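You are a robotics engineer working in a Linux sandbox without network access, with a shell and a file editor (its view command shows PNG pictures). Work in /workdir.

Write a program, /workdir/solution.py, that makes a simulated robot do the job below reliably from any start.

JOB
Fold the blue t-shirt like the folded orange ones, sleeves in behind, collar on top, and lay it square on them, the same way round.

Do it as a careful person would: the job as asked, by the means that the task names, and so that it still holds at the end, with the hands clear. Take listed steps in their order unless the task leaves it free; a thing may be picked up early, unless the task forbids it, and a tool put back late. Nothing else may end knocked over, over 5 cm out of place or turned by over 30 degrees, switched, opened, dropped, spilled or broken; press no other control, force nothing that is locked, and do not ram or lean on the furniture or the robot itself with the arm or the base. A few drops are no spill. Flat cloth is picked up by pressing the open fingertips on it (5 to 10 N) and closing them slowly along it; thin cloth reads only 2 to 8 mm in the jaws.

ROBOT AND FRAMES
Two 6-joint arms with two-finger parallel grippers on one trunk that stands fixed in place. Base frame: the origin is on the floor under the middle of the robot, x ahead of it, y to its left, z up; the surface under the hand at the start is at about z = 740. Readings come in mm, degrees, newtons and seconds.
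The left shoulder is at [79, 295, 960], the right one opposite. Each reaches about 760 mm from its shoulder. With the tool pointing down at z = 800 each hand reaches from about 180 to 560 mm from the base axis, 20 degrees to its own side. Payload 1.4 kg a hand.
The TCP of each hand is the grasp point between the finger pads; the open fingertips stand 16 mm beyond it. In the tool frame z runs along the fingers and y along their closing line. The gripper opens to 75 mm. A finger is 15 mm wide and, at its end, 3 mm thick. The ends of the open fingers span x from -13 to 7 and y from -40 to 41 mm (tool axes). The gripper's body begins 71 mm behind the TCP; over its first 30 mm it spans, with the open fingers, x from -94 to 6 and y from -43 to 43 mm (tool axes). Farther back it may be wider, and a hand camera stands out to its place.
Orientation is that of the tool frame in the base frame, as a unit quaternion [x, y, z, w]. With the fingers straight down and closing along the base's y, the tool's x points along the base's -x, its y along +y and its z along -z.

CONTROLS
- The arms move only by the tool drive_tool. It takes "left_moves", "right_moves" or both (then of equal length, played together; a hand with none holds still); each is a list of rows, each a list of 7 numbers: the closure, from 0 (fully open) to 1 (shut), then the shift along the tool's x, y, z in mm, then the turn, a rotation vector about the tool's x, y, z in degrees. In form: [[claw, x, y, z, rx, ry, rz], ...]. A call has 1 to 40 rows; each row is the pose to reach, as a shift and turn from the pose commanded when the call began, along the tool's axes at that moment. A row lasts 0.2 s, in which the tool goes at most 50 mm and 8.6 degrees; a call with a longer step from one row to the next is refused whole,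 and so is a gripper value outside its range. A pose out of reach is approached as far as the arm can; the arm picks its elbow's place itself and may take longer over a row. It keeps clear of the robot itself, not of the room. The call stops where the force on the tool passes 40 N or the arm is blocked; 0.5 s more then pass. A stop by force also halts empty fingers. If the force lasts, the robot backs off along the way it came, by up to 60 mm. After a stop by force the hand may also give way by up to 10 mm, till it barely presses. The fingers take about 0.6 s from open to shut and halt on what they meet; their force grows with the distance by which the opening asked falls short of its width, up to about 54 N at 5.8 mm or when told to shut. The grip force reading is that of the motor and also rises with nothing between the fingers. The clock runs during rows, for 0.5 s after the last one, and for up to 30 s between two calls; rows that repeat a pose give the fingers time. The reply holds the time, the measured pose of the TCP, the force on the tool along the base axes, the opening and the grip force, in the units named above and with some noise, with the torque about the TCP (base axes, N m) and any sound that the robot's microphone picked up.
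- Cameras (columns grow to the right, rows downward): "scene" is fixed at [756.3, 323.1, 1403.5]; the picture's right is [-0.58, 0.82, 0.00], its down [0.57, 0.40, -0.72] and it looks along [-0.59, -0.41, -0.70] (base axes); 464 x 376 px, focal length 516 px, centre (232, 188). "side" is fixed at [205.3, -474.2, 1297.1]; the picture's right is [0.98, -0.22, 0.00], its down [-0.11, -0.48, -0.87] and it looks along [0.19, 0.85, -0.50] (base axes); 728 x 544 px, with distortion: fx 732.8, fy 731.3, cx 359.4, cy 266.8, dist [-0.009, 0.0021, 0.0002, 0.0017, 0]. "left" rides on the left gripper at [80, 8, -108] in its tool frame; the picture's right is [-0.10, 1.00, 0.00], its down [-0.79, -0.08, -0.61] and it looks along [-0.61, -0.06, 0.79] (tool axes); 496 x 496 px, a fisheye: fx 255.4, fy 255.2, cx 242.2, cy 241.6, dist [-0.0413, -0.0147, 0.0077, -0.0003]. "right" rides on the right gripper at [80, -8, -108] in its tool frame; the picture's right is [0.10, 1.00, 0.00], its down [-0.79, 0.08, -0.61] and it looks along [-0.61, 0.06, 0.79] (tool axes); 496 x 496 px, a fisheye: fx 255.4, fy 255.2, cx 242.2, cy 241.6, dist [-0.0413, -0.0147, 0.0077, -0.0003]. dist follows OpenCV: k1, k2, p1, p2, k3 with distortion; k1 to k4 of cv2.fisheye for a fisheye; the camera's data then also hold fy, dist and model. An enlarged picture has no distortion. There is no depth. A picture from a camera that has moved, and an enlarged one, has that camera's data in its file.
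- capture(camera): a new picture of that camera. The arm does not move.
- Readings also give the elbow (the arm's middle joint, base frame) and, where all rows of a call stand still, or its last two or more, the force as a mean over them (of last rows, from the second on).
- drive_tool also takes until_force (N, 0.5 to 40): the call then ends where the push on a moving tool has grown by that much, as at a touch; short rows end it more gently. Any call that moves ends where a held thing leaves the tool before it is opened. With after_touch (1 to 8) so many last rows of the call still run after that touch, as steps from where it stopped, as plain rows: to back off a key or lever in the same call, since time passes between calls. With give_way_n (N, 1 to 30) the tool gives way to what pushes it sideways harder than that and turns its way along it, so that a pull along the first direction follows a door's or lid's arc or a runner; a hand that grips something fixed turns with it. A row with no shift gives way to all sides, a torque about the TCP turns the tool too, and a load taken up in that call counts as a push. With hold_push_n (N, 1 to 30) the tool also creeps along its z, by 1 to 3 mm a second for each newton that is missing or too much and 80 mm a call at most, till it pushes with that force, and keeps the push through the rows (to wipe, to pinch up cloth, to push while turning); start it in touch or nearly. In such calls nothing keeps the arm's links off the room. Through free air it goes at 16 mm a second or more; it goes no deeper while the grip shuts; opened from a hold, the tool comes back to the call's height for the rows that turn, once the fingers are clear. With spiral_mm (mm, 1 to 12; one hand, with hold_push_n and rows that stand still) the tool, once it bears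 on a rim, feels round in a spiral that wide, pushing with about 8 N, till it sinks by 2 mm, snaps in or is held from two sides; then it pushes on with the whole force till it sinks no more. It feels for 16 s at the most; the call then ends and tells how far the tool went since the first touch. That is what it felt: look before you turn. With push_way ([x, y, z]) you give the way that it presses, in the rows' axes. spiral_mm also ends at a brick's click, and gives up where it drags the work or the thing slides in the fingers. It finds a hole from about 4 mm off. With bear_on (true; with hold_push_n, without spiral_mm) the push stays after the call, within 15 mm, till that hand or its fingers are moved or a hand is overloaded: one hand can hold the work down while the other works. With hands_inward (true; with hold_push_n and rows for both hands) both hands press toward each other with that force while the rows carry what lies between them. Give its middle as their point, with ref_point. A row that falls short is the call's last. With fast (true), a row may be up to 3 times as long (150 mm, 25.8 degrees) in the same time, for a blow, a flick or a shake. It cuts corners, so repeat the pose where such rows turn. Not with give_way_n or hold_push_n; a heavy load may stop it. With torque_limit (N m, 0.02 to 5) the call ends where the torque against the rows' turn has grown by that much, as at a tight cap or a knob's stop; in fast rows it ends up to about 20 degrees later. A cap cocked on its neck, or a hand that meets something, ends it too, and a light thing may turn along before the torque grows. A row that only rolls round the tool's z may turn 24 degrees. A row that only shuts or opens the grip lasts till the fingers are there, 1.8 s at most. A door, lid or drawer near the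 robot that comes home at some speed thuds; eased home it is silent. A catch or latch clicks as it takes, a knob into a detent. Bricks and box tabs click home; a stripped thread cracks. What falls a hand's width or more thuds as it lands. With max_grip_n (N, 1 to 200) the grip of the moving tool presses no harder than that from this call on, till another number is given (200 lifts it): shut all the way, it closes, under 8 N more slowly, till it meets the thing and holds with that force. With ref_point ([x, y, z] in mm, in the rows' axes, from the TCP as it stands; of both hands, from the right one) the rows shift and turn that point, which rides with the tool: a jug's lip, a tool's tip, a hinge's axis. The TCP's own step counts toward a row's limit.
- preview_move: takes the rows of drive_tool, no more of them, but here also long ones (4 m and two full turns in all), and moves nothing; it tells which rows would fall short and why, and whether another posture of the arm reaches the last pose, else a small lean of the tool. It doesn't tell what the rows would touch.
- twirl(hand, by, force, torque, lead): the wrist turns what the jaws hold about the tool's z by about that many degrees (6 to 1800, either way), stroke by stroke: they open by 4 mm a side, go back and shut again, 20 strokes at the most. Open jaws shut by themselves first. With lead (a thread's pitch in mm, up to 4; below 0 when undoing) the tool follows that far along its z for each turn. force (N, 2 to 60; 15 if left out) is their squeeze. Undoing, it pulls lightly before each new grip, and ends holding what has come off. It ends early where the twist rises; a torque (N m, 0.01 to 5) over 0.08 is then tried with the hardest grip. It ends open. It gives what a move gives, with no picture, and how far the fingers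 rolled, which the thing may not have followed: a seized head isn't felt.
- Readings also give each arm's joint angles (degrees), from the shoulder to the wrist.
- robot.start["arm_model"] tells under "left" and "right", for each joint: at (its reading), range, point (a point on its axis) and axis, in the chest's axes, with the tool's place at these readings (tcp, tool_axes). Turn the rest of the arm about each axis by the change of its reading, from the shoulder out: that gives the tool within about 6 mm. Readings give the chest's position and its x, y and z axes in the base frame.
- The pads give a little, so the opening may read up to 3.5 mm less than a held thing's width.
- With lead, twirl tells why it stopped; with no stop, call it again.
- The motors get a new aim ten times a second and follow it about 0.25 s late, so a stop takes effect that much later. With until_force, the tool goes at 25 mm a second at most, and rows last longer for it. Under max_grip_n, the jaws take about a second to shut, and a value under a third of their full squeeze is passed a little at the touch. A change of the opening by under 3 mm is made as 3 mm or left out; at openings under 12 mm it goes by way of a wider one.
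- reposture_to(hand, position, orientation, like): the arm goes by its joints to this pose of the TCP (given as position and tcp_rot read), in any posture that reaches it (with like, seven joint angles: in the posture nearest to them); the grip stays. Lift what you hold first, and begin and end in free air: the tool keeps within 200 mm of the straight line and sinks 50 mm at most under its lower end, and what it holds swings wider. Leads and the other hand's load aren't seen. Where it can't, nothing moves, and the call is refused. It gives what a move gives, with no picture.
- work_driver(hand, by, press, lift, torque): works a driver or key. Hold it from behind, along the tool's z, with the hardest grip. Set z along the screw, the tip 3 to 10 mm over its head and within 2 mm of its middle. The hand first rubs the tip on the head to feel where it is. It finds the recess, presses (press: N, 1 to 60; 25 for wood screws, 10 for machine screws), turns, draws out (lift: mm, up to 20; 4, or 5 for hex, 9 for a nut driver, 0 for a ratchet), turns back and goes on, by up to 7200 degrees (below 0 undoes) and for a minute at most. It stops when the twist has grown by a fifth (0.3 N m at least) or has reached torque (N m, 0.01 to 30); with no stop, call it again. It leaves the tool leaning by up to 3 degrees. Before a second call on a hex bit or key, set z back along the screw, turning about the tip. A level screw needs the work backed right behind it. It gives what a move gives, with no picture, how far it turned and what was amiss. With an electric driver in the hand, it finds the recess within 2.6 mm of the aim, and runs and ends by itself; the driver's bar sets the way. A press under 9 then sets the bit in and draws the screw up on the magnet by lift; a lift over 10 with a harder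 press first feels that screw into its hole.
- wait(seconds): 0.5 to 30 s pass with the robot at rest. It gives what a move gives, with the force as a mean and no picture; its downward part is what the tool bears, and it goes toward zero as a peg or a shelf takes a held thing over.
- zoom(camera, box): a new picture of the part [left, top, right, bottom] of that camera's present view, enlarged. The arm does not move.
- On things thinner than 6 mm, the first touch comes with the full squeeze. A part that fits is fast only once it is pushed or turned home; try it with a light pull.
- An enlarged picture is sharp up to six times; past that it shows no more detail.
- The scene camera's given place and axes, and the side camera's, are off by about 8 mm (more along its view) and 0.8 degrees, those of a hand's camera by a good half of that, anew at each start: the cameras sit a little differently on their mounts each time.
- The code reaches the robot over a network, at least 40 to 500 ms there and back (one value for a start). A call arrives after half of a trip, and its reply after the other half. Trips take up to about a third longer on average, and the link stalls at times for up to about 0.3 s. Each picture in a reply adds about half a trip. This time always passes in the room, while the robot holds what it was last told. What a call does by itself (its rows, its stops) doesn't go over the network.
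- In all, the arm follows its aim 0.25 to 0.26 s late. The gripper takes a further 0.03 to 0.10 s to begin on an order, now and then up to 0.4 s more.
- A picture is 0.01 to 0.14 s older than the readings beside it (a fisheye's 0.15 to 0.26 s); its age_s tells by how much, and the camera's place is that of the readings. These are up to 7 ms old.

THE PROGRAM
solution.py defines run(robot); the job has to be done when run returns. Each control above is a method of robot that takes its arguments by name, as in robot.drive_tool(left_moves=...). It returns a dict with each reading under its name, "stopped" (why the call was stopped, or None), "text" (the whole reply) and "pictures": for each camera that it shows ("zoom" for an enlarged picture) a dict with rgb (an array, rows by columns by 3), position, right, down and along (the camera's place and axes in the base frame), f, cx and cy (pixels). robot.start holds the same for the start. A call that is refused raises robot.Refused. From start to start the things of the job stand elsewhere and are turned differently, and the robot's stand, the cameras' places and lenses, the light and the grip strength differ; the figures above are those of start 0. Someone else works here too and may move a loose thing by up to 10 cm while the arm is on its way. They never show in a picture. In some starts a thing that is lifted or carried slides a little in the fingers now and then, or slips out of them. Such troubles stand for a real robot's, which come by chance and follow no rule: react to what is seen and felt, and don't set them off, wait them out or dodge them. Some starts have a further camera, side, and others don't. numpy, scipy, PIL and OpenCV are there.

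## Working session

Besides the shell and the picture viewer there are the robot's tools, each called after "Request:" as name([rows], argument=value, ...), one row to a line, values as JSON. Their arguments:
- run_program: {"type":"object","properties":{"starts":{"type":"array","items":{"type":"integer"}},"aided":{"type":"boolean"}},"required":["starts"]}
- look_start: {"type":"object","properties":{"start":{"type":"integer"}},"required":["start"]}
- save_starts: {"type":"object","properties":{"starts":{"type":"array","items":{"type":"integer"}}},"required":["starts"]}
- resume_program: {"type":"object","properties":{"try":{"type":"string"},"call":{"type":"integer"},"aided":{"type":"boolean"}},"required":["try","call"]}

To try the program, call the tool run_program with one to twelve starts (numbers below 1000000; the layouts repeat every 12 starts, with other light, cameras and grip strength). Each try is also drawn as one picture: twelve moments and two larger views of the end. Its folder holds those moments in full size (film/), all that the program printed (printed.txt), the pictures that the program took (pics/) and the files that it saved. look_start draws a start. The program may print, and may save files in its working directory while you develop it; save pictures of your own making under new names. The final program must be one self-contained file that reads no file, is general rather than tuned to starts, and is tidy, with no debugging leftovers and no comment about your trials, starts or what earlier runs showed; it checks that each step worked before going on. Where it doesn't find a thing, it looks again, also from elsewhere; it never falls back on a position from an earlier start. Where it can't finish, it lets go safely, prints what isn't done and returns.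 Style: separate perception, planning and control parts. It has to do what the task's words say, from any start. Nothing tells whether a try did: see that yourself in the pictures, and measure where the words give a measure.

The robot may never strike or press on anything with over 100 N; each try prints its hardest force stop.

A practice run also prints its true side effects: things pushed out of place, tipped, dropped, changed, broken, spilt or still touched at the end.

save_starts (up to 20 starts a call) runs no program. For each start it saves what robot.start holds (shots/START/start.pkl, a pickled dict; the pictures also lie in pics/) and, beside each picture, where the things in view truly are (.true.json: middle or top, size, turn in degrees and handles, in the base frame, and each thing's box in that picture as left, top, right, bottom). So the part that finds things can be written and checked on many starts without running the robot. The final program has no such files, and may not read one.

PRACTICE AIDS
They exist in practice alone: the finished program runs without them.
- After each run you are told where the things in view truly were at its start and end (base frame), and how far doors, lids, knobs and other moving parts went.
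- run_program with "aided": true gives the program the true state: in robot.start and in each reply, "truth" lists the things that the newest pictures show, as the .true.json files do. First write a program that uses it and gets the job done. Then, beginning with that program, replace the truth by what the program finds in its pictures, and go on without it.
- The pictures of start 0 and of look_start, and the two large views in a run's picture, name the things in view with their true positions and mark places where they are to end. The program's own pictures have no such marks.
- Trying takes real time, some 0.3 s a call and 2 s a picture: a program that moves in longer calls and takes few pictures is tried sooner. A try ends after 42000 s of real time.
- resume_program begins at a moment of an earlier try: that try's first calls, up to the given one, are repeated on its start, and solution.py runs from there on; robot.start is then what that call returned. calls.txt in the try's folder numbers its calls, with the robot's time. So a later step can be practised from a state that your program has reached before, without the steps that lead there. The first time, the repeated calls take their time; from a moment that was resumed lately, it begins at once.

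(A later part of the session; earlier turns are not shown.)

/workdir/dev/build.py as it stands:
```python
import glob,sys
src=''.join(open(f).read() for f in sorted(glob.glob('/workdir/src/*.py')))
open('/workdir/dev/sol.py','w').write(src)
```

```bash
cd /workdir; cat dev/dbg.py; cat dev/kit.py; cat dev/rp.py; cat src/f_pile.py; cat src/g_control.py
```

```text
"""development wrapper: logs every call and saves pictures"""
import sys,os,time,pickle,traceback
sys.path.insert(0,'/workdir/dev')
import numpy as np
np.set_printoptions(precision=1,suppress=True,linewidth=200)
LOG=None
def log(*a):
    global LOG
    if LOG is None: LOG=open('log.txt','a')
    print(*a,file=LOG,flush=True)
def start_no(): return int(os.getcwd().split('start')[-1].split('_')[0])
def blue(truth):
    for t in truth or []:
        if t['name'].startswith('blue'): return t
class Spy:
    def __init__(s,robot):
        s.r=robot;s.start=robot.start;s.Refused=robot.Refused;s.n=0;s.last=robot.start;s.truth=robot.start.get('truth');s.t0=time.time();s.tag='';s.seen=[]
    def __getattr__(s,name):
        def call(**kw):
            t=time.time();r=getattr(s.r,name)(**kw);s.n+=1
            if name=='preview_move':
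                if 'every row' not in r['text']: log('PREVIEW',r['text'])
                return r
            s.seen=r.get('truth') or s.seen
            if blue(r.get('truth')): s.truth=r['truth']
            if name in('capture','zoom'):
                log(f"#{s.n} {name} {kw['camera']} real={time.time()-t:.0f}")
            else:
                if 'time_s' in r: s.last=r
                pickle.dump((s.n,name,kw,{k:v for k,v in r.items() if k!='pictures'}),open('calls.pkl','ab'))
                n=max([len(v) for k,v in kw.items() if k.endswith('_moves')]+[0])
                log(f"#{s.n} {name} t={r.get('time_s')} real={time.time()-t:.0f}/{time.time()-s.t0:.0f} rows={n}",{k:v for k,v in kw.items() if not k.endswith('_moves')} or '',
                    *[f"{h[0].upper()} {np.round(r[h+'_position']).astype(int).tolist()} F{np.round(r[h+'_force']).astype(int).tolist()} w{r[h+'_grip_width']}" for h in('left','right') if h+'_position' in r],r.get('stopped') or '')
                extra=[l for l in r['text'].split('\n') if l and not l.startswith(('left_','right_','time_s','chest','left joints','right joints','truth'))]
                if extra: log('    TEXT',' | '.join(extra)[:400])
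            return r
        return call
def draw(S,name,marks=(),polys=(),half=380):
    """top view mosaic: robot at the bottom, its left on the left"""
    import cv2,sol
    c=S.centre if S.found else np.array([450,50.]);g=sol.Grid(c-half,c+half,1.5);best=np.full(g.shape,-1e9);im=np.zeros((*g.shape,3),np.float32)
    for p in S.pictures:
        px=g.pixels(p,sol.CLOTH_Z);ok=sol.sample(~sol.grow(sol.shrink(p.robot(),2),4),px)>.9
        w=np.where(ok,-sol.norm(g.points-p.position[:2])*(1 if p.fisheye is not None else .5),-1e8);u=w>best;im[u]=sol.sample(p.rgb,px)[u];best[u]=w[u]
    im=np.clip(im*1.25,0,255).astype(np.uint8)[...,::-1].copy()
    T=lambda P:(g.shape[0]-1-g.to_cells(P)[...,::-1]).astype(np.int32)
    im=im.transpose(1,0,2)[::-1,::-1].copy()
    if S.found: cv2.polylines(im,[T(S.outline)],True,(255,255,255),1)
    for P in polys: cv2.polylines(im,[T(np.asarray(P))],True,(0,0,255),1)
    for p,t,col in marks:
        q=tuple(map(int,T(np.asarray(p)[:2])));cv2.circle(im,q,4,col,-1);cv2.putText(im,t,(q[0]+5,q[1]-3),0,.5,col,1)
    if name: cv2.imwrite(name,im)
    return im
"""helpers for trials"""
from dbg import *
from sol import *
import sol
NAMES=['H0','H1','S0','S1']
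PILES={k:((v[0],v[1],771),v[2]) for k,v in enumerate([(560,-316,-92),(450,-377,-80),(494,-412,-107),(443,-321,-93),(141,-578,-158),(611,74,-58),(536,-462,-105),(416,-426,-103),(109,-698,-122),(512,-353,-114),(469,-330,-65),(569,-292,-111)])}
def mine(C,p): return rot_z((C.errors['right'][0]-C.errors['left'][0])/2)@np.array(p,float)
def pile_of(C,st):
    c,yaw=PILES[st%12];return Rectangle(mine(C,c)[:2],yaw+90+bearing(mine(C,[1,0,0])),244,215)
def load_cal(run):
    C=pickle.load(open(f'/workdir/runs/{run}/cal.pkl','rb'))
    if int(run[:3])<14: C.mounts={h:(s-[0,0,16],l) for h,(s,l) in C.mounts.items()}
    return C
def resume(robot,cal,aim):
    C=load_cal(cal);A=Arms(robot,C);a=pickle.load(open(f'/workdir/runs/{aim}.pkl','rb'));A.aims=[a[h] for h in HANDS] if isinstance(a,dict) else a
    A.row.widths=np.array([40.,40]);A.space.pile=pile_of(C,start_no());return C,A
def save(A,tag): pickle.dump(A.aims,open(f'aim_{tag}.pkl','wb'))
def box_for(pic,pts,pad=10):
    px=pic.project(np.c_[pts,np.full(len(pts),750.)]);lo,hi=px.min(0)-pad,px.max(0)+pad;s=min((hi-lo).max(),495);c=np.clip((lo+hi)/2,s/2,496-s/2)
    return [*(c-s/2),*(c+s/2)]
def do(A,r): t=time.time();rows=r.rows();log('  planned',len(r.wish),'points',len(rows),'rows',round(time.time()-t,2));A.play(rows)
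def see(A,C,robot,tag,marks=(),move=True,at=(450,50)):
    if move: r=A.route();r.move({h:survey_pose(h,np.array(at)) for h in HANDS},QUICK);r.pause(2);do(A,r)
    P=[A.picture(h) for h in HANDS];S=Survey(P,C.table)
    S=Survey(P+[A.picture(p.hand,box_for(p,S.outline,14)) for p in P],C.table)
    save(A,tag);b=blue(robot.truth);S.own=np.array([mine(C,p)[:2] for p in b['own_corners']+[b['neck']]]);S.fit=fit_spread(S)[0]
    draw(S,f'top_{tag}.png',[(p,n,(0,255,255)) for p,n in zip(S.own,NAMES+['N'])]+[(p,'',(0,255,0)) for p in marks],[S.fit.on_table(SHIRT)],half=330)
    log('LOOK',tag,'call',robot.n,'area',int(S.area),'print',int(S.print_area),'fit',S.fit,Rectangle.around(S.outline),b)
    return S
def edge_point(S,p,d):
    t=np.arange(0,400,1.);o=S.shape.outside(p+t[:,None]*d)>0
    return p+t[np.argmax(o)]*d
def straight_edge(S,p,d,half=130):
    E=np.array([edge_point(S,p+t*left_of(d),d) for t in np.linspace(-half,half,11)]);c=E.mean(0);v=np.linalg.svd(E-c)[2][0]
    n=left_of(v);return c,n*np.sign(n@d)
def strip_frame(S,up):
    R=Rectangle.around(S.outline);v=R.along if R.length>R.width else left_of(R.along);v=v*np.sign(v@up)
    c1,n1=straight_edge(S,R.centre,left_of(v),110);c2,n2=straight_edge(S,R.centre,-left_of(v),110)
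    v=-left_of(unit(n1-n2));c=(c1+c2)/2;t=(S.outline-c)@v;hem=edge_point(S,c,-v)
    log('STRIP width',norm(c1-c2),'length',t.max()-(hem-c)@v)
    return hem,v,t.max()-(hem-c)@v
def grab(A,P,width,slides=None):
    r=A.route();add_pinch(r,P,width,slides);do(A,r)
    log('GRAB',*[(h,p,'err',A.pose(h)-p,A.opening(h)) for h,p in P.items()])
    if min(A.opening(h) for h in P)<1.2: raise Failure('empty')
def holding(A,P):
    r=A.route();r.jaws(P,0.);return r
def synth(P):
    S=Survey.__new__(Survey);S.grid=g=Grid((-100,-900),(1000,800),CELL);S.mask=filled(g,P);S.shape=Shape(g,S.mask);S.print_area=0
    S.outline=resample(P,4.);S.outline=S.outline if polygon_area(S.outline)>0 else S.outline[::-1];S.centre=g.points[S.mask].mean(0);return S
"replay a spreading step offline: rp.py run_dir look_no"
import sys;sys.path.insert(0,'/workdir/dev')
from fake import *
import trial,glob
from trial import *
sys.modules['trial'].said=lambda *a:print('  ',*a)
class Replay(Job):
    def __init__(s,run,look):
        f=glob.glob(f'/workdir/runs/{run}/look_{look:02d}*')[0];s.L=L=pickle.load(open(f,'rb'))
        st=[x for x in sorted(glob.glob(f'/workdir/runs/{run}/state_*')) if int(x.split('state_')[1][:3])<L['call']][-1];d=pickle.load(open(st,'rb'))
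        s.fake=F=Fake(0);F.verbose=False;F.p=dict(zip(HANDS,d['aims']));F.start.update(F.reply());super().__init__(F)
        s.calibration=s.arms.calibration=s.space.calibration=d['calibration'];s.space.pile=d['pile'];s.arms.row=d['row'];s.pile_home=d.get('pile_home') or d['pile'];s.planner=Planner(s.space,s.pile_home);s.laid=L['laid'];s.whereabouts=d['whereabouts']
        if s.laid and (not hasattr(s.laid,'kind') or os.environ.get('KIND')): s.laid.kind=os.environ.get('KIND','outline')
    def look_at_shirt(s,heights=FLAT):
        with s.arms.route() as r: r.move({h:survey_pose(h,s.whereabouts) for h in HANDS},QUICK)
        return sol.Survey([fat(p) for p in s.L['pictures']],s.L['table'],Picture.blue,heights)
    def pinch(s,poses,*a): print('   pinch',*[f0(p) for p in poses.values()]);super().pinch(poses,*a)
    def pull_taut(s,span,height): print("   hang",f0(s.arms.row.poses));return span.gap+30
    def look_at_pile(s,p): pass
    def shove(s,t): print('   shove',t.pusher,rect(t.end));super().shove(t)
if __name__=='__main__':
    if os.environ.get('WHY'): import why
    J=Replay(sys.argv[1],int(sys.argv[2]));t=time.time();print(getattr(J,(sys.argv[3:]or['spread'])[0])().__name__,round(time.time()-t),'s')


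# ======================================================================================
# Planning: pushing the pile to where both hands reach over it, and back
# ======================================================================================

FINGER_FACE = 7.0  # from the fingertips' middle to their flat side
FRICTION_RADII = np.array([75.0, 115.0])  # between which the pile's friction on the table acts
BLIND_STROKE, STEERED_STROKE = 120.0, 280.0  # how far a hand may move the pile before the next look
SHELF = Rectangle((SHELF_LOW + SHELF_HIGH)[:2] / 2, 0.0, *(SHELF_HIGH - SHELF_LOW)[:2])


def cheapest(costs, extra, limit=200):
    """The index at which the costs, with an `extra` cost that is dear to reckon, are least, and that total."""
    best = (int(np.argmin(costs)), np.inf)
    for index in np.argsort(costs)[:limit]:
        if costs[index] >= best[1]:
            break
        best = min(best, (index, costs[index] + extra(index)), key=lambda found: found[1])
    return best


def overhang(table, points, margin=10.0):
    return (np.maximum(table.outside(points) + margin, 0) / 50) ** 2


def crowding(boxes, other, margin=25.0):
    corners = other.corners().reshape(4, *[1] * np.ndim(boxes.angle), 2)
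    gap = np.minimum(other.outside(boxes.corners()).min(0), boxes.outside(corners).min(0))
    return (np.maximum(margin - np.minimum(gap, other.outside(boxes.centre)), 0) / 16) ** 2


def misplacement(boxes, home):
    """One where the boxes are as far from home as they may be left."""
    return np.hypot(norm(boxes.centre - home.centre) / 28, wrap(boxes.angle - home.angle) / 17)


def leading_with(box, turn):
    """The box as it is moved: its length runs toward the edge that lies `turn` (quarter turns, in degrees) from its top."""
    sides = (box.width, box.length) if turn % 180 else (box.length, box.width)
    return Rectangle(box.centre, box.angle + turn, *sides)


def shoved(box, drift, bend, run):
    """Where a box gets to on an arc that sets off `drift` beside its length and curves by `bend` radians a mm."""
    turn = np.degrees(bend * run)
    chord = run * np.sinc(turn / 360)
    return replace(box, centre=box.centre + chord[..., None] * heading(box.angle + drift + turn / 2), angle=box.angle + turn)


@dataclass(frozen=True)
class Pusher:
    """A way to push the pile by its side: with both fingers, which steer, or with a leaning tip, which reaches farther."""
    hand: str
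    width: float
    tilt: float
    lean: float
    cost: float = field(compare=False)

    lag, run_up = SHOVE_LAG, RUN_UP

    @property
    def steers(self):
        return not self.lean

    @property
    def stroke(self):
        return STEERED_STROKE if self.steers else BLIND_STROKE

    def seat(self, box):
        """How far ahead of the moving box's middle the fingertips are."""
        return -box.length / 2 - FINGER_FACE

    def poses(self, places, ways):
        yaws = natural_yaw(self.hand, places, ways + 180)
        off = outward(self.hand, places) - yaws
        if self.lean:
            yaws = yaws + np.sign(off) * np.clip(abs(off) - 105, 0, 35)
        return np.stack(np.broadcast_arrays(*np.moveaxis(at_height(places, 0.0), -1, 0), yaws, self.tilt,
                                            self.lean * np.sign(off)), -1)

    course = poses


@dataclass(frozen=True)
class Dragger:
    """A way to drag the bare pile by pressing on its top, which reaches farthest. Fingers that slope by 45 degrees
    no longer touch with their pads, and slide."""
    hand: str
    tilt: float
    ahead: float
    cost: float = field(compare=False)

    width, lag, run_up, steers = OPENING, DRAG_LAG, 0.0, False

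    @property
    def stroke(self):
        """Not so far that sliding fingers would drop off the pile."""
        return min(BLIND_STROKE, 90.0 - self.ahead)

    def seat(self, box):
        return self.ahead

    def poses(self, places, ways):
        return sloping(self.hand, at_height(places, PILE_HEIGHT), outward(self.hand, places) + 0 * ways, self.tilt, 0)

    def course(self, places, ways):
        """The poses of one stroke. The pile turns with the hand, which points outward where the arm is most stretched."""
        poses, far = self.poses(places, ways), norm(places - shoulder(self.hand)[:2]).argmax()
        poses[:, YAW] += np.clip(poses[far, YAW] + ways - ways[far] - poses[:, YAW], -20, 20)
        return poses


PUSHERS = [Pusher(hand, *kind) for hand in HANDS for kind in
           ((OPENING, -14, 0, 0.0), (OPENING, -8, 0, 0.4), (0, -12, 10, 1.0), (0, -12, 22, 1.5), (0, -12, 33, 3.0))]
DRAGGERS = [Dragger(hand, tilt, ahead, cost + abs(ahead + 10) / 100) for hand in HANDS
            for tilt, cost in ((15, 4.5), (30, 4.6), (37, 4.8), (41, 5.8)) for ahead in (-50, -10, 20, 50)]


@functools.lru_cache(None)
def pushing_reach(calibration, pusher):
    return Reach(Space(calibration), pusher.hand, lambda places, ways: [pusher.poses(places, ways)])


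@dataclass
class Shove:
    """A push that moves the pile toward its edge at `turn`, acting `offset` left of its middle."""
    pile: Rectangle
    turn: float
    pusher: Pusher
    offset: float
    drift: float
    bend: float
    run: float

    def _after(self, run):
        return shoved(leading_with(self.pile, self.turn), self.drift, self.bend, run)

    @property
    def stroke(self):
        return self.run / np.ceil(self.run / self.pusher.stroke)

    @property
    def goal(self):
        return leading_with(self._after(self.run), -self.turn)

    @property
    def end(self):
        return leading_with(self._after(self.stroke), -self.turn)

    @property
    def poses(self):
        boxes = self._after(np.linspace(0, self.stroke + self.pusher.lag, int(self.stroke / 40) + 2))
        return self.pusher.course(boxes.point(self.pusher.seat(boxes), self.offset), boxes.angle)


class PileMover:
    """Finds a short series of pushes that leaves the pile well placed."""

    DRIFT, BEND, RUN = np.meshgrid(np.arange(-18.0, 19, 6), np.linspace(-1 / 180, 1 / 180, 15), np.arange(0.0, 620, 15))

    def __init__(self, calibration, pushers, depth):
        self.calibration, self.pushers, self.depth = calibration, pushers, depth

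    def _efforts(self, pile, turn, garment):
        """Where each arc takes the pile and what it costs, and a function that gives the shove along one of them."""
        boxes = shoved(leading_with(pile, turn), self.DRIFT, self.BEND, self.RUN)
        first, acts = boxes.pick(np.s_[:, :, :1]), -np.multiply.outer(FRICTION_RADII ** 2, self.BEND[..., :1])
        ways, costs = [], []
        for pusher in self.pushers:
            reach, seat = pushing_reach(self.calibration, pusher), pusher.seat(boxes)
            for shift in (-22, 0, 22) if pusher.steers else (0,):
                offset = acts.mean(0) + shift + seat * np.sin(np.radians(self.DRIFT[..., :1]))
                landing = first.point(seat - pusher.run_up, offset[..., None])
                room = reach.cost(landing, first.angle) + (100 * (garment.outside(landing) < 45) if garment else 0)
                room += 100 * (abs(offset) > boxes.width / 2 - 25 - pusher.width / 2) + 100 * (self.calibration.table.outside(landing) > -8)
                if room.min() < 1.5:
                    room = np.maximum.accumulate(np.maximum(reach.cost(boxes.point(seat, offset[..., None]), boxes.angle), room), -1)
                steering = (((acts - acts.mean(0) - shift) / 30) ** 4).max(0) if pusher.steers else 0.3 * self.RUN / BLIND_STROKE
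                ways.append((pusher, offset))
                costs.append(np.where(room < 1.5, room + pusher.cost + steering, np.inf) + self.RUN / 300)
        costs = np.array(costs)
        trouble = (20 * overhang(self.calibration.table, boxes.corners(), 0).sum(0) + crowding(boxes, SHELF, 12)
                   + (crowding(boxes, garment) if garment else 0))
        efforts = (costs.min(0) + np.maximum.accumulate(trouble, -1) - trouble[..., :1] + np.where(self.RUN, 0.7, np.inf)
                   + (self.DRIFT / 20) ** 2 + (self.DRIFT * self.RUN / 4000) ** 2 + (self.BEND * 200) ** 2)

        def shove(index):
            arc = np.unravel_index(index, self.RUN.shape)
            pusher, offset = ways[costs[(slice(None), *arc)].argmin()]
            return Shove(pile, turn, pusher, offset[arc[:2]][0], self.DRIFT[arc], self.BEND[arc], self.RUN[arc])

        ends = leading_with(boxes, -turn)
        return replace(ends, centre=ends.centre.reshape(-1, 2), angle=ends.angle.ravel()), efforts.ravel(), shove

    def plan(self, pile, goal_cost, garment=None, extra=lambda end: 0.0):
        """The least cost of pushes and of where they leave the pile, with an `extra` cost of that place; and the pushes."""
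        series = [(goal_cost(pile).item(), 0.0, pile, [])]
        front = series[:]
        for _ in range(self.depth):
            front = sorted((longer for old in front for longer in self._extended(*old[1:], goal_cost, garment, 200 // len(front))),
                           key=lambda found: found[0])
            series, front = series + front, front[:1] + front[1::len(front) // 24 + 1]
        index, cost = cheapest(np.array([found[0] for found in series]), lambda i: extra(series[i][2]), 100)
        return cost, series[index][3]

    def _extended(self, spent, pile, shoves, goal_cost, garment, count):
        """The best ways to go on with one more push on each side, no two of which end alike."""
        for turn in (90, -90, 0, 180):
            ends, efforts, shove = self._efforts(pile, turn, garment)
            arcs = np.nonzero(efforts < 12)[0]
            totals = spent + efforts[arcs] + goal_cost(ends.pick(arcs))
            order = np.argsort(totals)
            cells = np.round(np.c_[ends.centre[arcs] / 25, ends.angle[arcs] / 8])[order]
            for k in order[np.sort(np.unique(cells, axis=0, return_index=True)[1])[:count]]:
                yield totals[k], spent + efforts[arcs[k]], ends.pick(arcs[k]), shoves + [shove(arcs[k])]

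    def homing(self, pile, home, garment=None):
        """It aims a little short of home, as the pile is easier pushed away than fetched."""
        home = replace(home, centre=home.centre - 6 * unit(home.centre))
        return self.plan(pile, lambda piles: 2.5 * misplacement(piles, home) ** 2, garment)


# ======================================================================================
# Control: the arms and their cameras
# ======================================================================================

MAX_ROWS, MAX_CALL_TURN, PLAIN_SHIFT, PLAIN_TURN = 40, 160.0, 49.5, 8.5
THICKEST = 30.0  # jaws that stand wider than this hold no cloth


class Stopped(Failure):
    """A move did not run to its end."""


class Arms:
    """Plays rows of true poses on the robot, and takes pictures with the hands' cameras."""

    def __init__(self, robot, calibration):
        self.robot, self.calibration = robot, calibration
        self.space = Space(calibration)
        self.reply = robot.start
        self.aims = [self._read_frame(hand) for hand in HANDS]
        self.take_bearings()

    def _read_frame(self, hand):
        return (np.array(self.reply[hand + "_position"], float),
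                Rotation.from_quat(self.reply[hand + "_tcp_rot"]).as_matrix())

    def _read_joints(self, hand):
        return np.delete(np.array(self.reply[hand + "_joint angles"], float), 2)

    def pose(self, hand):
        return self.calibration.true_pose(hand, self._read_joints(hand))

    def opening(self, hand):
        return self.reply[hand + "_grip_width"]

    def holds_cloth(self, hand):
        return 1.2 < self.opening(hand) < THICKEST

    def take_bearings(self):
        """Go on from where the hands truly are."""
        widths = np.array([min(self.opening(hand), OPENING) for hand in HANDS])
        self.row = Row(np.array([self.pose(hand) for hand in HANDS]), widths * (widths > THICKEST), np.zeros((2, 3)))

    def picture(self, hand, box=None):
        if box is None:
            data = self.robot.capture(camera=hand)["pictures"][hand]
        else:
            data = self.robot.zoom(camera=hand, box=box)["pictures"]["zoom"]
        return self.calibration.locate(Picture(hand, data, self._read_joints(hand)))

    @contextlib.contextmanager
    def route(self, rise=0.0):
        """A route from where the hands are, to be filled with legs; it is played, higher by `rise`, as the block ends."""
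        route = Route(self.space, self.row)
        yield route
        self.play([replace(row, poses=lifted(row.poses, rise)) for row in route.rows()])

    def open_jaws(self):
        self.reply = self.robot.drive_tool(left_moves=[[0.0] * 7] * 3, right_moves=[[0.0] * 7] * 3)
        self.take_bearings()

    def _aims(self, row):
        """The TCP frames to command so that the soft arms truly stand and push as the row says."""
        aims = []
        for hand, pose, push in zip(HANDS, row.poses, row.pushes):
            joints = joints_for(hand, pose)
            tip, axes = tool_frame(hand, self.calibration.readings_for(hand, joints) + yielding(hand, joints, push))
            aims.append((tip - FINGERTIP * axes[:, 2], axes))
        return aims

    def play(self, rows):
        while rows:
            moves, aims, fast = ([], []), self.aims, False
            for row in rows[:MAX_ROWS]:
                ahead = self._aims(row)
                turns = [turn_between(old[1], new[1]) for old, new in zip(self.aims, ahead)]
                if norm(np.array(turns)).max() > MAX_CALL_TURN:
                    break
                for i, (place, axes) in enumerate(ahead):
                    origin, frame = self.aims[i]
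                    fast |= norm(place - aims[i][0]) > PLAIN_SHIFT or norm(turn_between(aims[i][1], axes)) > PLAIN_TURN
                    moves[i].append(np.r_[1 - row.widths[i] / OPENING, frame.T @ (place - origin), turns[i]].tolist())
                aims = ahead
            self._drive(moves, bool(fast), aims, rows[len(moves[0]) - 1])
            rows = rows[len(moves[0]):]

    def _drive(self, moves, fast, aims, last):
        preview = self.robot.preview_move(left_moves=moves[0], right_moves=moves[1])["text"]
        if "fall short" in preview:
            raise Unreachable(preview)
        self.reply = self.robot.drive_tool(left_moves=moves[0], right_moves=moves[1], fast=fast)
        self.aims, self.row = aims, last
        if self.reply["stopped"] or "out of reach" in self.reply["text"]:
            self.aims = [self._read_frame(hand) for hand in HANDS]
            self.take_bearings()
            raise Stopped(self.reply["stopped"] or "a hand fell short")
```

```bash
cd /workdir/dev; python3 build.py; (time timeout 500 python3 rp.py 048_start196 42 fetch) 2>&1 | tail -20; cat syn2.py; cat syn3.py
```

```text
   pinch [469, -135, 740, 14, 0, 0]
spread 11 s

real	0m11.196s
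user	0m10.641s
sys	0m0.759s
"dry run of the end game on synthetic outlines: syn2.py layouts"
from syn import *
class Syn2(Syn):
    def look_at_pile(s,p): s.take_pictures(s.overlook(p));s.slip=np.array([3.,20. if s.squarings==0 else 0]);s.planner=Planner(s.space,s.pile_home)
    def pile_under(s,S): return s.space.pile
    def shove(s,t): s.out.append(f'   shove {t.pusher} {rect(t.end)}');super().shove(t)
    def tow(s,t): s.out.append('   TOW');raise Failure('tow')
    def pinch(s,poses,*a): s.out.append(f'   pinch {[f0(p[[0,1,3,4]]) for p in poses.values()]} skews {f0(Span.held_by(poses).skews)}');super().pinch(poses,*a)
    def box(s,B,pr): s.S=synth(s.calibration.table,B.corners(),B.point(pr,0))
    def end(s):
        P=s.planner;c=P.collar_hand;l=P.lay(Hold("fold",hang=WING_HANG+TOP_FOLD,collar=c),425,1);s.out.append('  fold '+L(l))
        s.laid=Laid('fold',[l.span.place(h) for h in HANDS],[4,4],heading(l.span.angle));s.lengthwise(l.span.moved(4),1,c,98)
        assert s.tuck()==s.halve
        s.box(Rectangle(l.span.moved(73).middle+s.rng.normal(0,10,2),l.span.angle+90*SIDE[c]+s.rng.normal(0,2.5),467,186),60)
        old=P.packet_lay
        def pl(*a): s.pl=r=old(*a);s.out.append('  packet '+L(r));return r
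        P.packet_lay=pl;assert s.halve()==s.stack
        s.box(Rectangle(s.pl.span.moved(HALF_HANG-19-FOLDED_LENGTH/2).middle+s.rng.normal(0,6,2),s.pl.span.angle+s.rng.normal(0,2.5),240,205),-52)
        for k in range(8):
            if s.stack()!=s.stack: break
        for k in range(8):
            s.box(replace(s.space.pile,length=240,width=210),-52)
            if not (s.restore() if k else s.inspect()): break
        s.out.append(f'  {s.undone} {s.pile_astray}')
def run2(n):
    J=Syn2(n,n);t=time.time();sol.print=lambda *a:0
    try: J.end()
    except Exception: J.out.append(traceback.format_exc(limit=-3))
    return '\n'.join(J.out)+f' {time.time()-t:.0f}s'
if __name__=='__main__':
    from multiprocessing import Pool
    with Pool(2) as p:
        for x in p.imap(run2,map(int,sys.argv[1:])): print(x)
"end game dry run from run 042+ states, with noisy pushes: syn3.py start[:call[:seed]].."
import syn,rot
from syn2 import *
class Out(list):
    def append(s,x): print(round(time.time()-s.t0),x,flush=True)
class Syn3(Syn2):
    def look_at_pile(s,p):
        s.take_pictures(s.overlook(p));s.slip=np.zeros(2);s.note_pile(replace(s.space.pile,length=243,width=217))
    def shove(s,t):
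        P=s.planner;Job.shove(s,t);e=t.end;s.space.pile=e=replace(e,centre=e.centre+s.rng.normal(0,8,2),angle=e.angle+s.rng.normal(0,4))
        p=t.pusher;s.out.append(f'   {type(p).__name__[0]}{p.hand[0]} t{p.tilt} l{getattr(p,"lean",0)} side{t.turn} -> {f0(e.centre)} {e.angle:.0f} goal {f0(t.goal.centre)} {t.goal.angle:.0f} stackcost {P.stacking_cost(e).item():.1f}')
for a in sys.argv[1:] if __name__=='__main__' else ():
    n,call,seed=(list(map(int,a.split(':')))+[0,0])[:3];syn.setup=lambda _:rot.setup(n,call);sol.print=lambda *a:0
    J=Syn3(n,n+seed);J.out=Out();J.out.t0=time.time();J.pushed=call>0;J.out.append(f'== {a} home {rect(J.pile_home)} berth {rect(J.planner.berth)}')
    trial.said=lambda *a:a[0]=='lay start' and 0
    try: J.end()
    except Exception: J.out.append(traceback.format_exc(limit=-1))
```

```bash
cd /workdir/dev; (timeout 550 python3 syn3.py 184 188 > /tmp/a.txt 2>&1 &  (timeout 200 python3 rp.py 048_start185 29; timeout 340 python3 syn2.py 0 3) > /tmp/b.txt 2>&1; wait); cut -c1-200 /tmp/a.txt | tail -60; cut -c1-200 /tmp/b.txt | tail -50
```

```text
50 == 184 home c[112, -587] a-66.8 L256 W224 berth c[360, -272] a-28.6 L256 W224
84   fold [340, -200] -5 T360 c4.4
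84    pinch [[491, 3, -95, 25], [466, -420, -95, 0]] skews [-1, 1]
99   packet [500, -60] 25 T234 c4.0
101    pinch [[351, -215, -10, 45], [471, -216, 5, -5]] skews [-10, -5]
108    Pr t-14 l0 side90 -> [284, -473] -31 goal [397, -284] -8 stackcost 8.6
118    Pr t-14 l0 side90 -> [380, -281] -15 goal [380, -287] -12 stackcost 1.0
118    pinch [[454, -15, -51, 40], [520, -136, 94, 15]] skews [10, 25]
123    Pr t-14 l0 side-90 -> [258, -517] -52 goal [260, -518] -51 stackcost 10.0
127    Pr t-14 l0 side-90 -> [104, -581] -70 goal [112, -590] -75 stackcost 10.9
128   None False
105 == 188 home c[106, -689] a-30.2 L245 W225 berth c[448, -354] a26.4 L245 W225
127   fold [340, -200] -5 T360 c2.5
127    pinch [[507, -20, -85, 30], [484, -446, 85, 0]] skews [8, 2]
136   packet [440, -60] 25 T234 c0.9
137    pinch [[368, -195, -4, 45], [487, -204, -9, -5]] skews [0, 5]
212    Pr t-12 l10 side0 -> [192, -687] -3 goal [381, -481] 80 stackcost 10.5
334    Pr t-12 l22 side0 -> [292, -647] 31 goal [381, -486] 97 stackcost 9.0
395    Pr t-12 l10 side0 -> [342, -580] 54 goal [353, -467] 76 stackcost 7.6
   lie score 95 origin [350, 194] angle 251 wings 0.46 0.56 face True
   HOLD outline 5.7 rank 3 up -0.0 ['r'] gap 250 slack True lay [320, 300] -10.0 310 10.1 None | first [('hem', 3.9), ('outline', 5.5), ('outline', 5.7), ('outline', 5.7), ('outline', 6.3)]
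   pinch [557, 346, 740, 26, 5, 0] [471, 111, 740, -2, 30, 0]
   hang [[479, 397, 1250, 36, 60, -26], [436, 155, 1250, 9, 64, 57]]
spread 26 s
== 0
  fold [340, 140] 10 T360 c1.6
   pinch [[445, 383, -79, 0], [518, -39, 91, 30]] skews [2, 8]
  packet [320, 220] -5 T234 c0.8
   pinch [[470, 170, 26, -10], [353, 148, -4, 35]] skews [15, 15]
   shove Pusher(hand='right', width=0, tilt=-12, lean=10, cost=1.0) c[530, -213] a8.1 L242 W211
   shove Pusher(hand='right', width=75.0, tilt=-8, lean=0, cost=0.4) c[534, -243] a8.1 L242 W211
   shove Pusher(hand='right', width=75.0, tilt=-8, lean=0, cost=0.4) c[508, -111] a14.3 L242 W211
   pinch [[319, 298, -82, 25], [302, 161, 68, 40]] skews [15, 15]
   shove Pusher(hand='right', width=0, tilt=-12, lean=22, cost=1.5) c[525, -214] a4.7 L242 W211
   shove Pusher(hand='right', width=0, tilt=-12, lean=10, cost=1.0) c[540, -318] a-0.1 L242 W211
  None False 192s
== 3
  fold [340, 100] 10 T360 c1.7
   pinch [[466, 319, -79, 0], [536, -103, 91, 25]] skews [1, 9]
  packet [360, 180] -5 T234 c0.7
  packet [360, 200] -5 T234 c0.6
   pinch [[469, 131, 4, -5], [341, 109, 9, 25]] skews [-5, 0]
   shove Pusher(hand='right', width=75.0, tilt=-14, lean=0, cost=0.0) c[420, -188] a3.9 L247 W217
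   shove Pusher(hand='right', width=75.0, tilt=-14, lean=0, cost=0.0) c[422, -218] a3.9 L247 W217
   pinch [[339, 273, -82, 20], [321, 133, 73, 40]] skews [15, 10]
   shove Pusher(hand='right', width=75.0, tilt=-14, lean=0, cost=0.0) c[411, -337] a-1.6 L247 W217
  None False 218s
```

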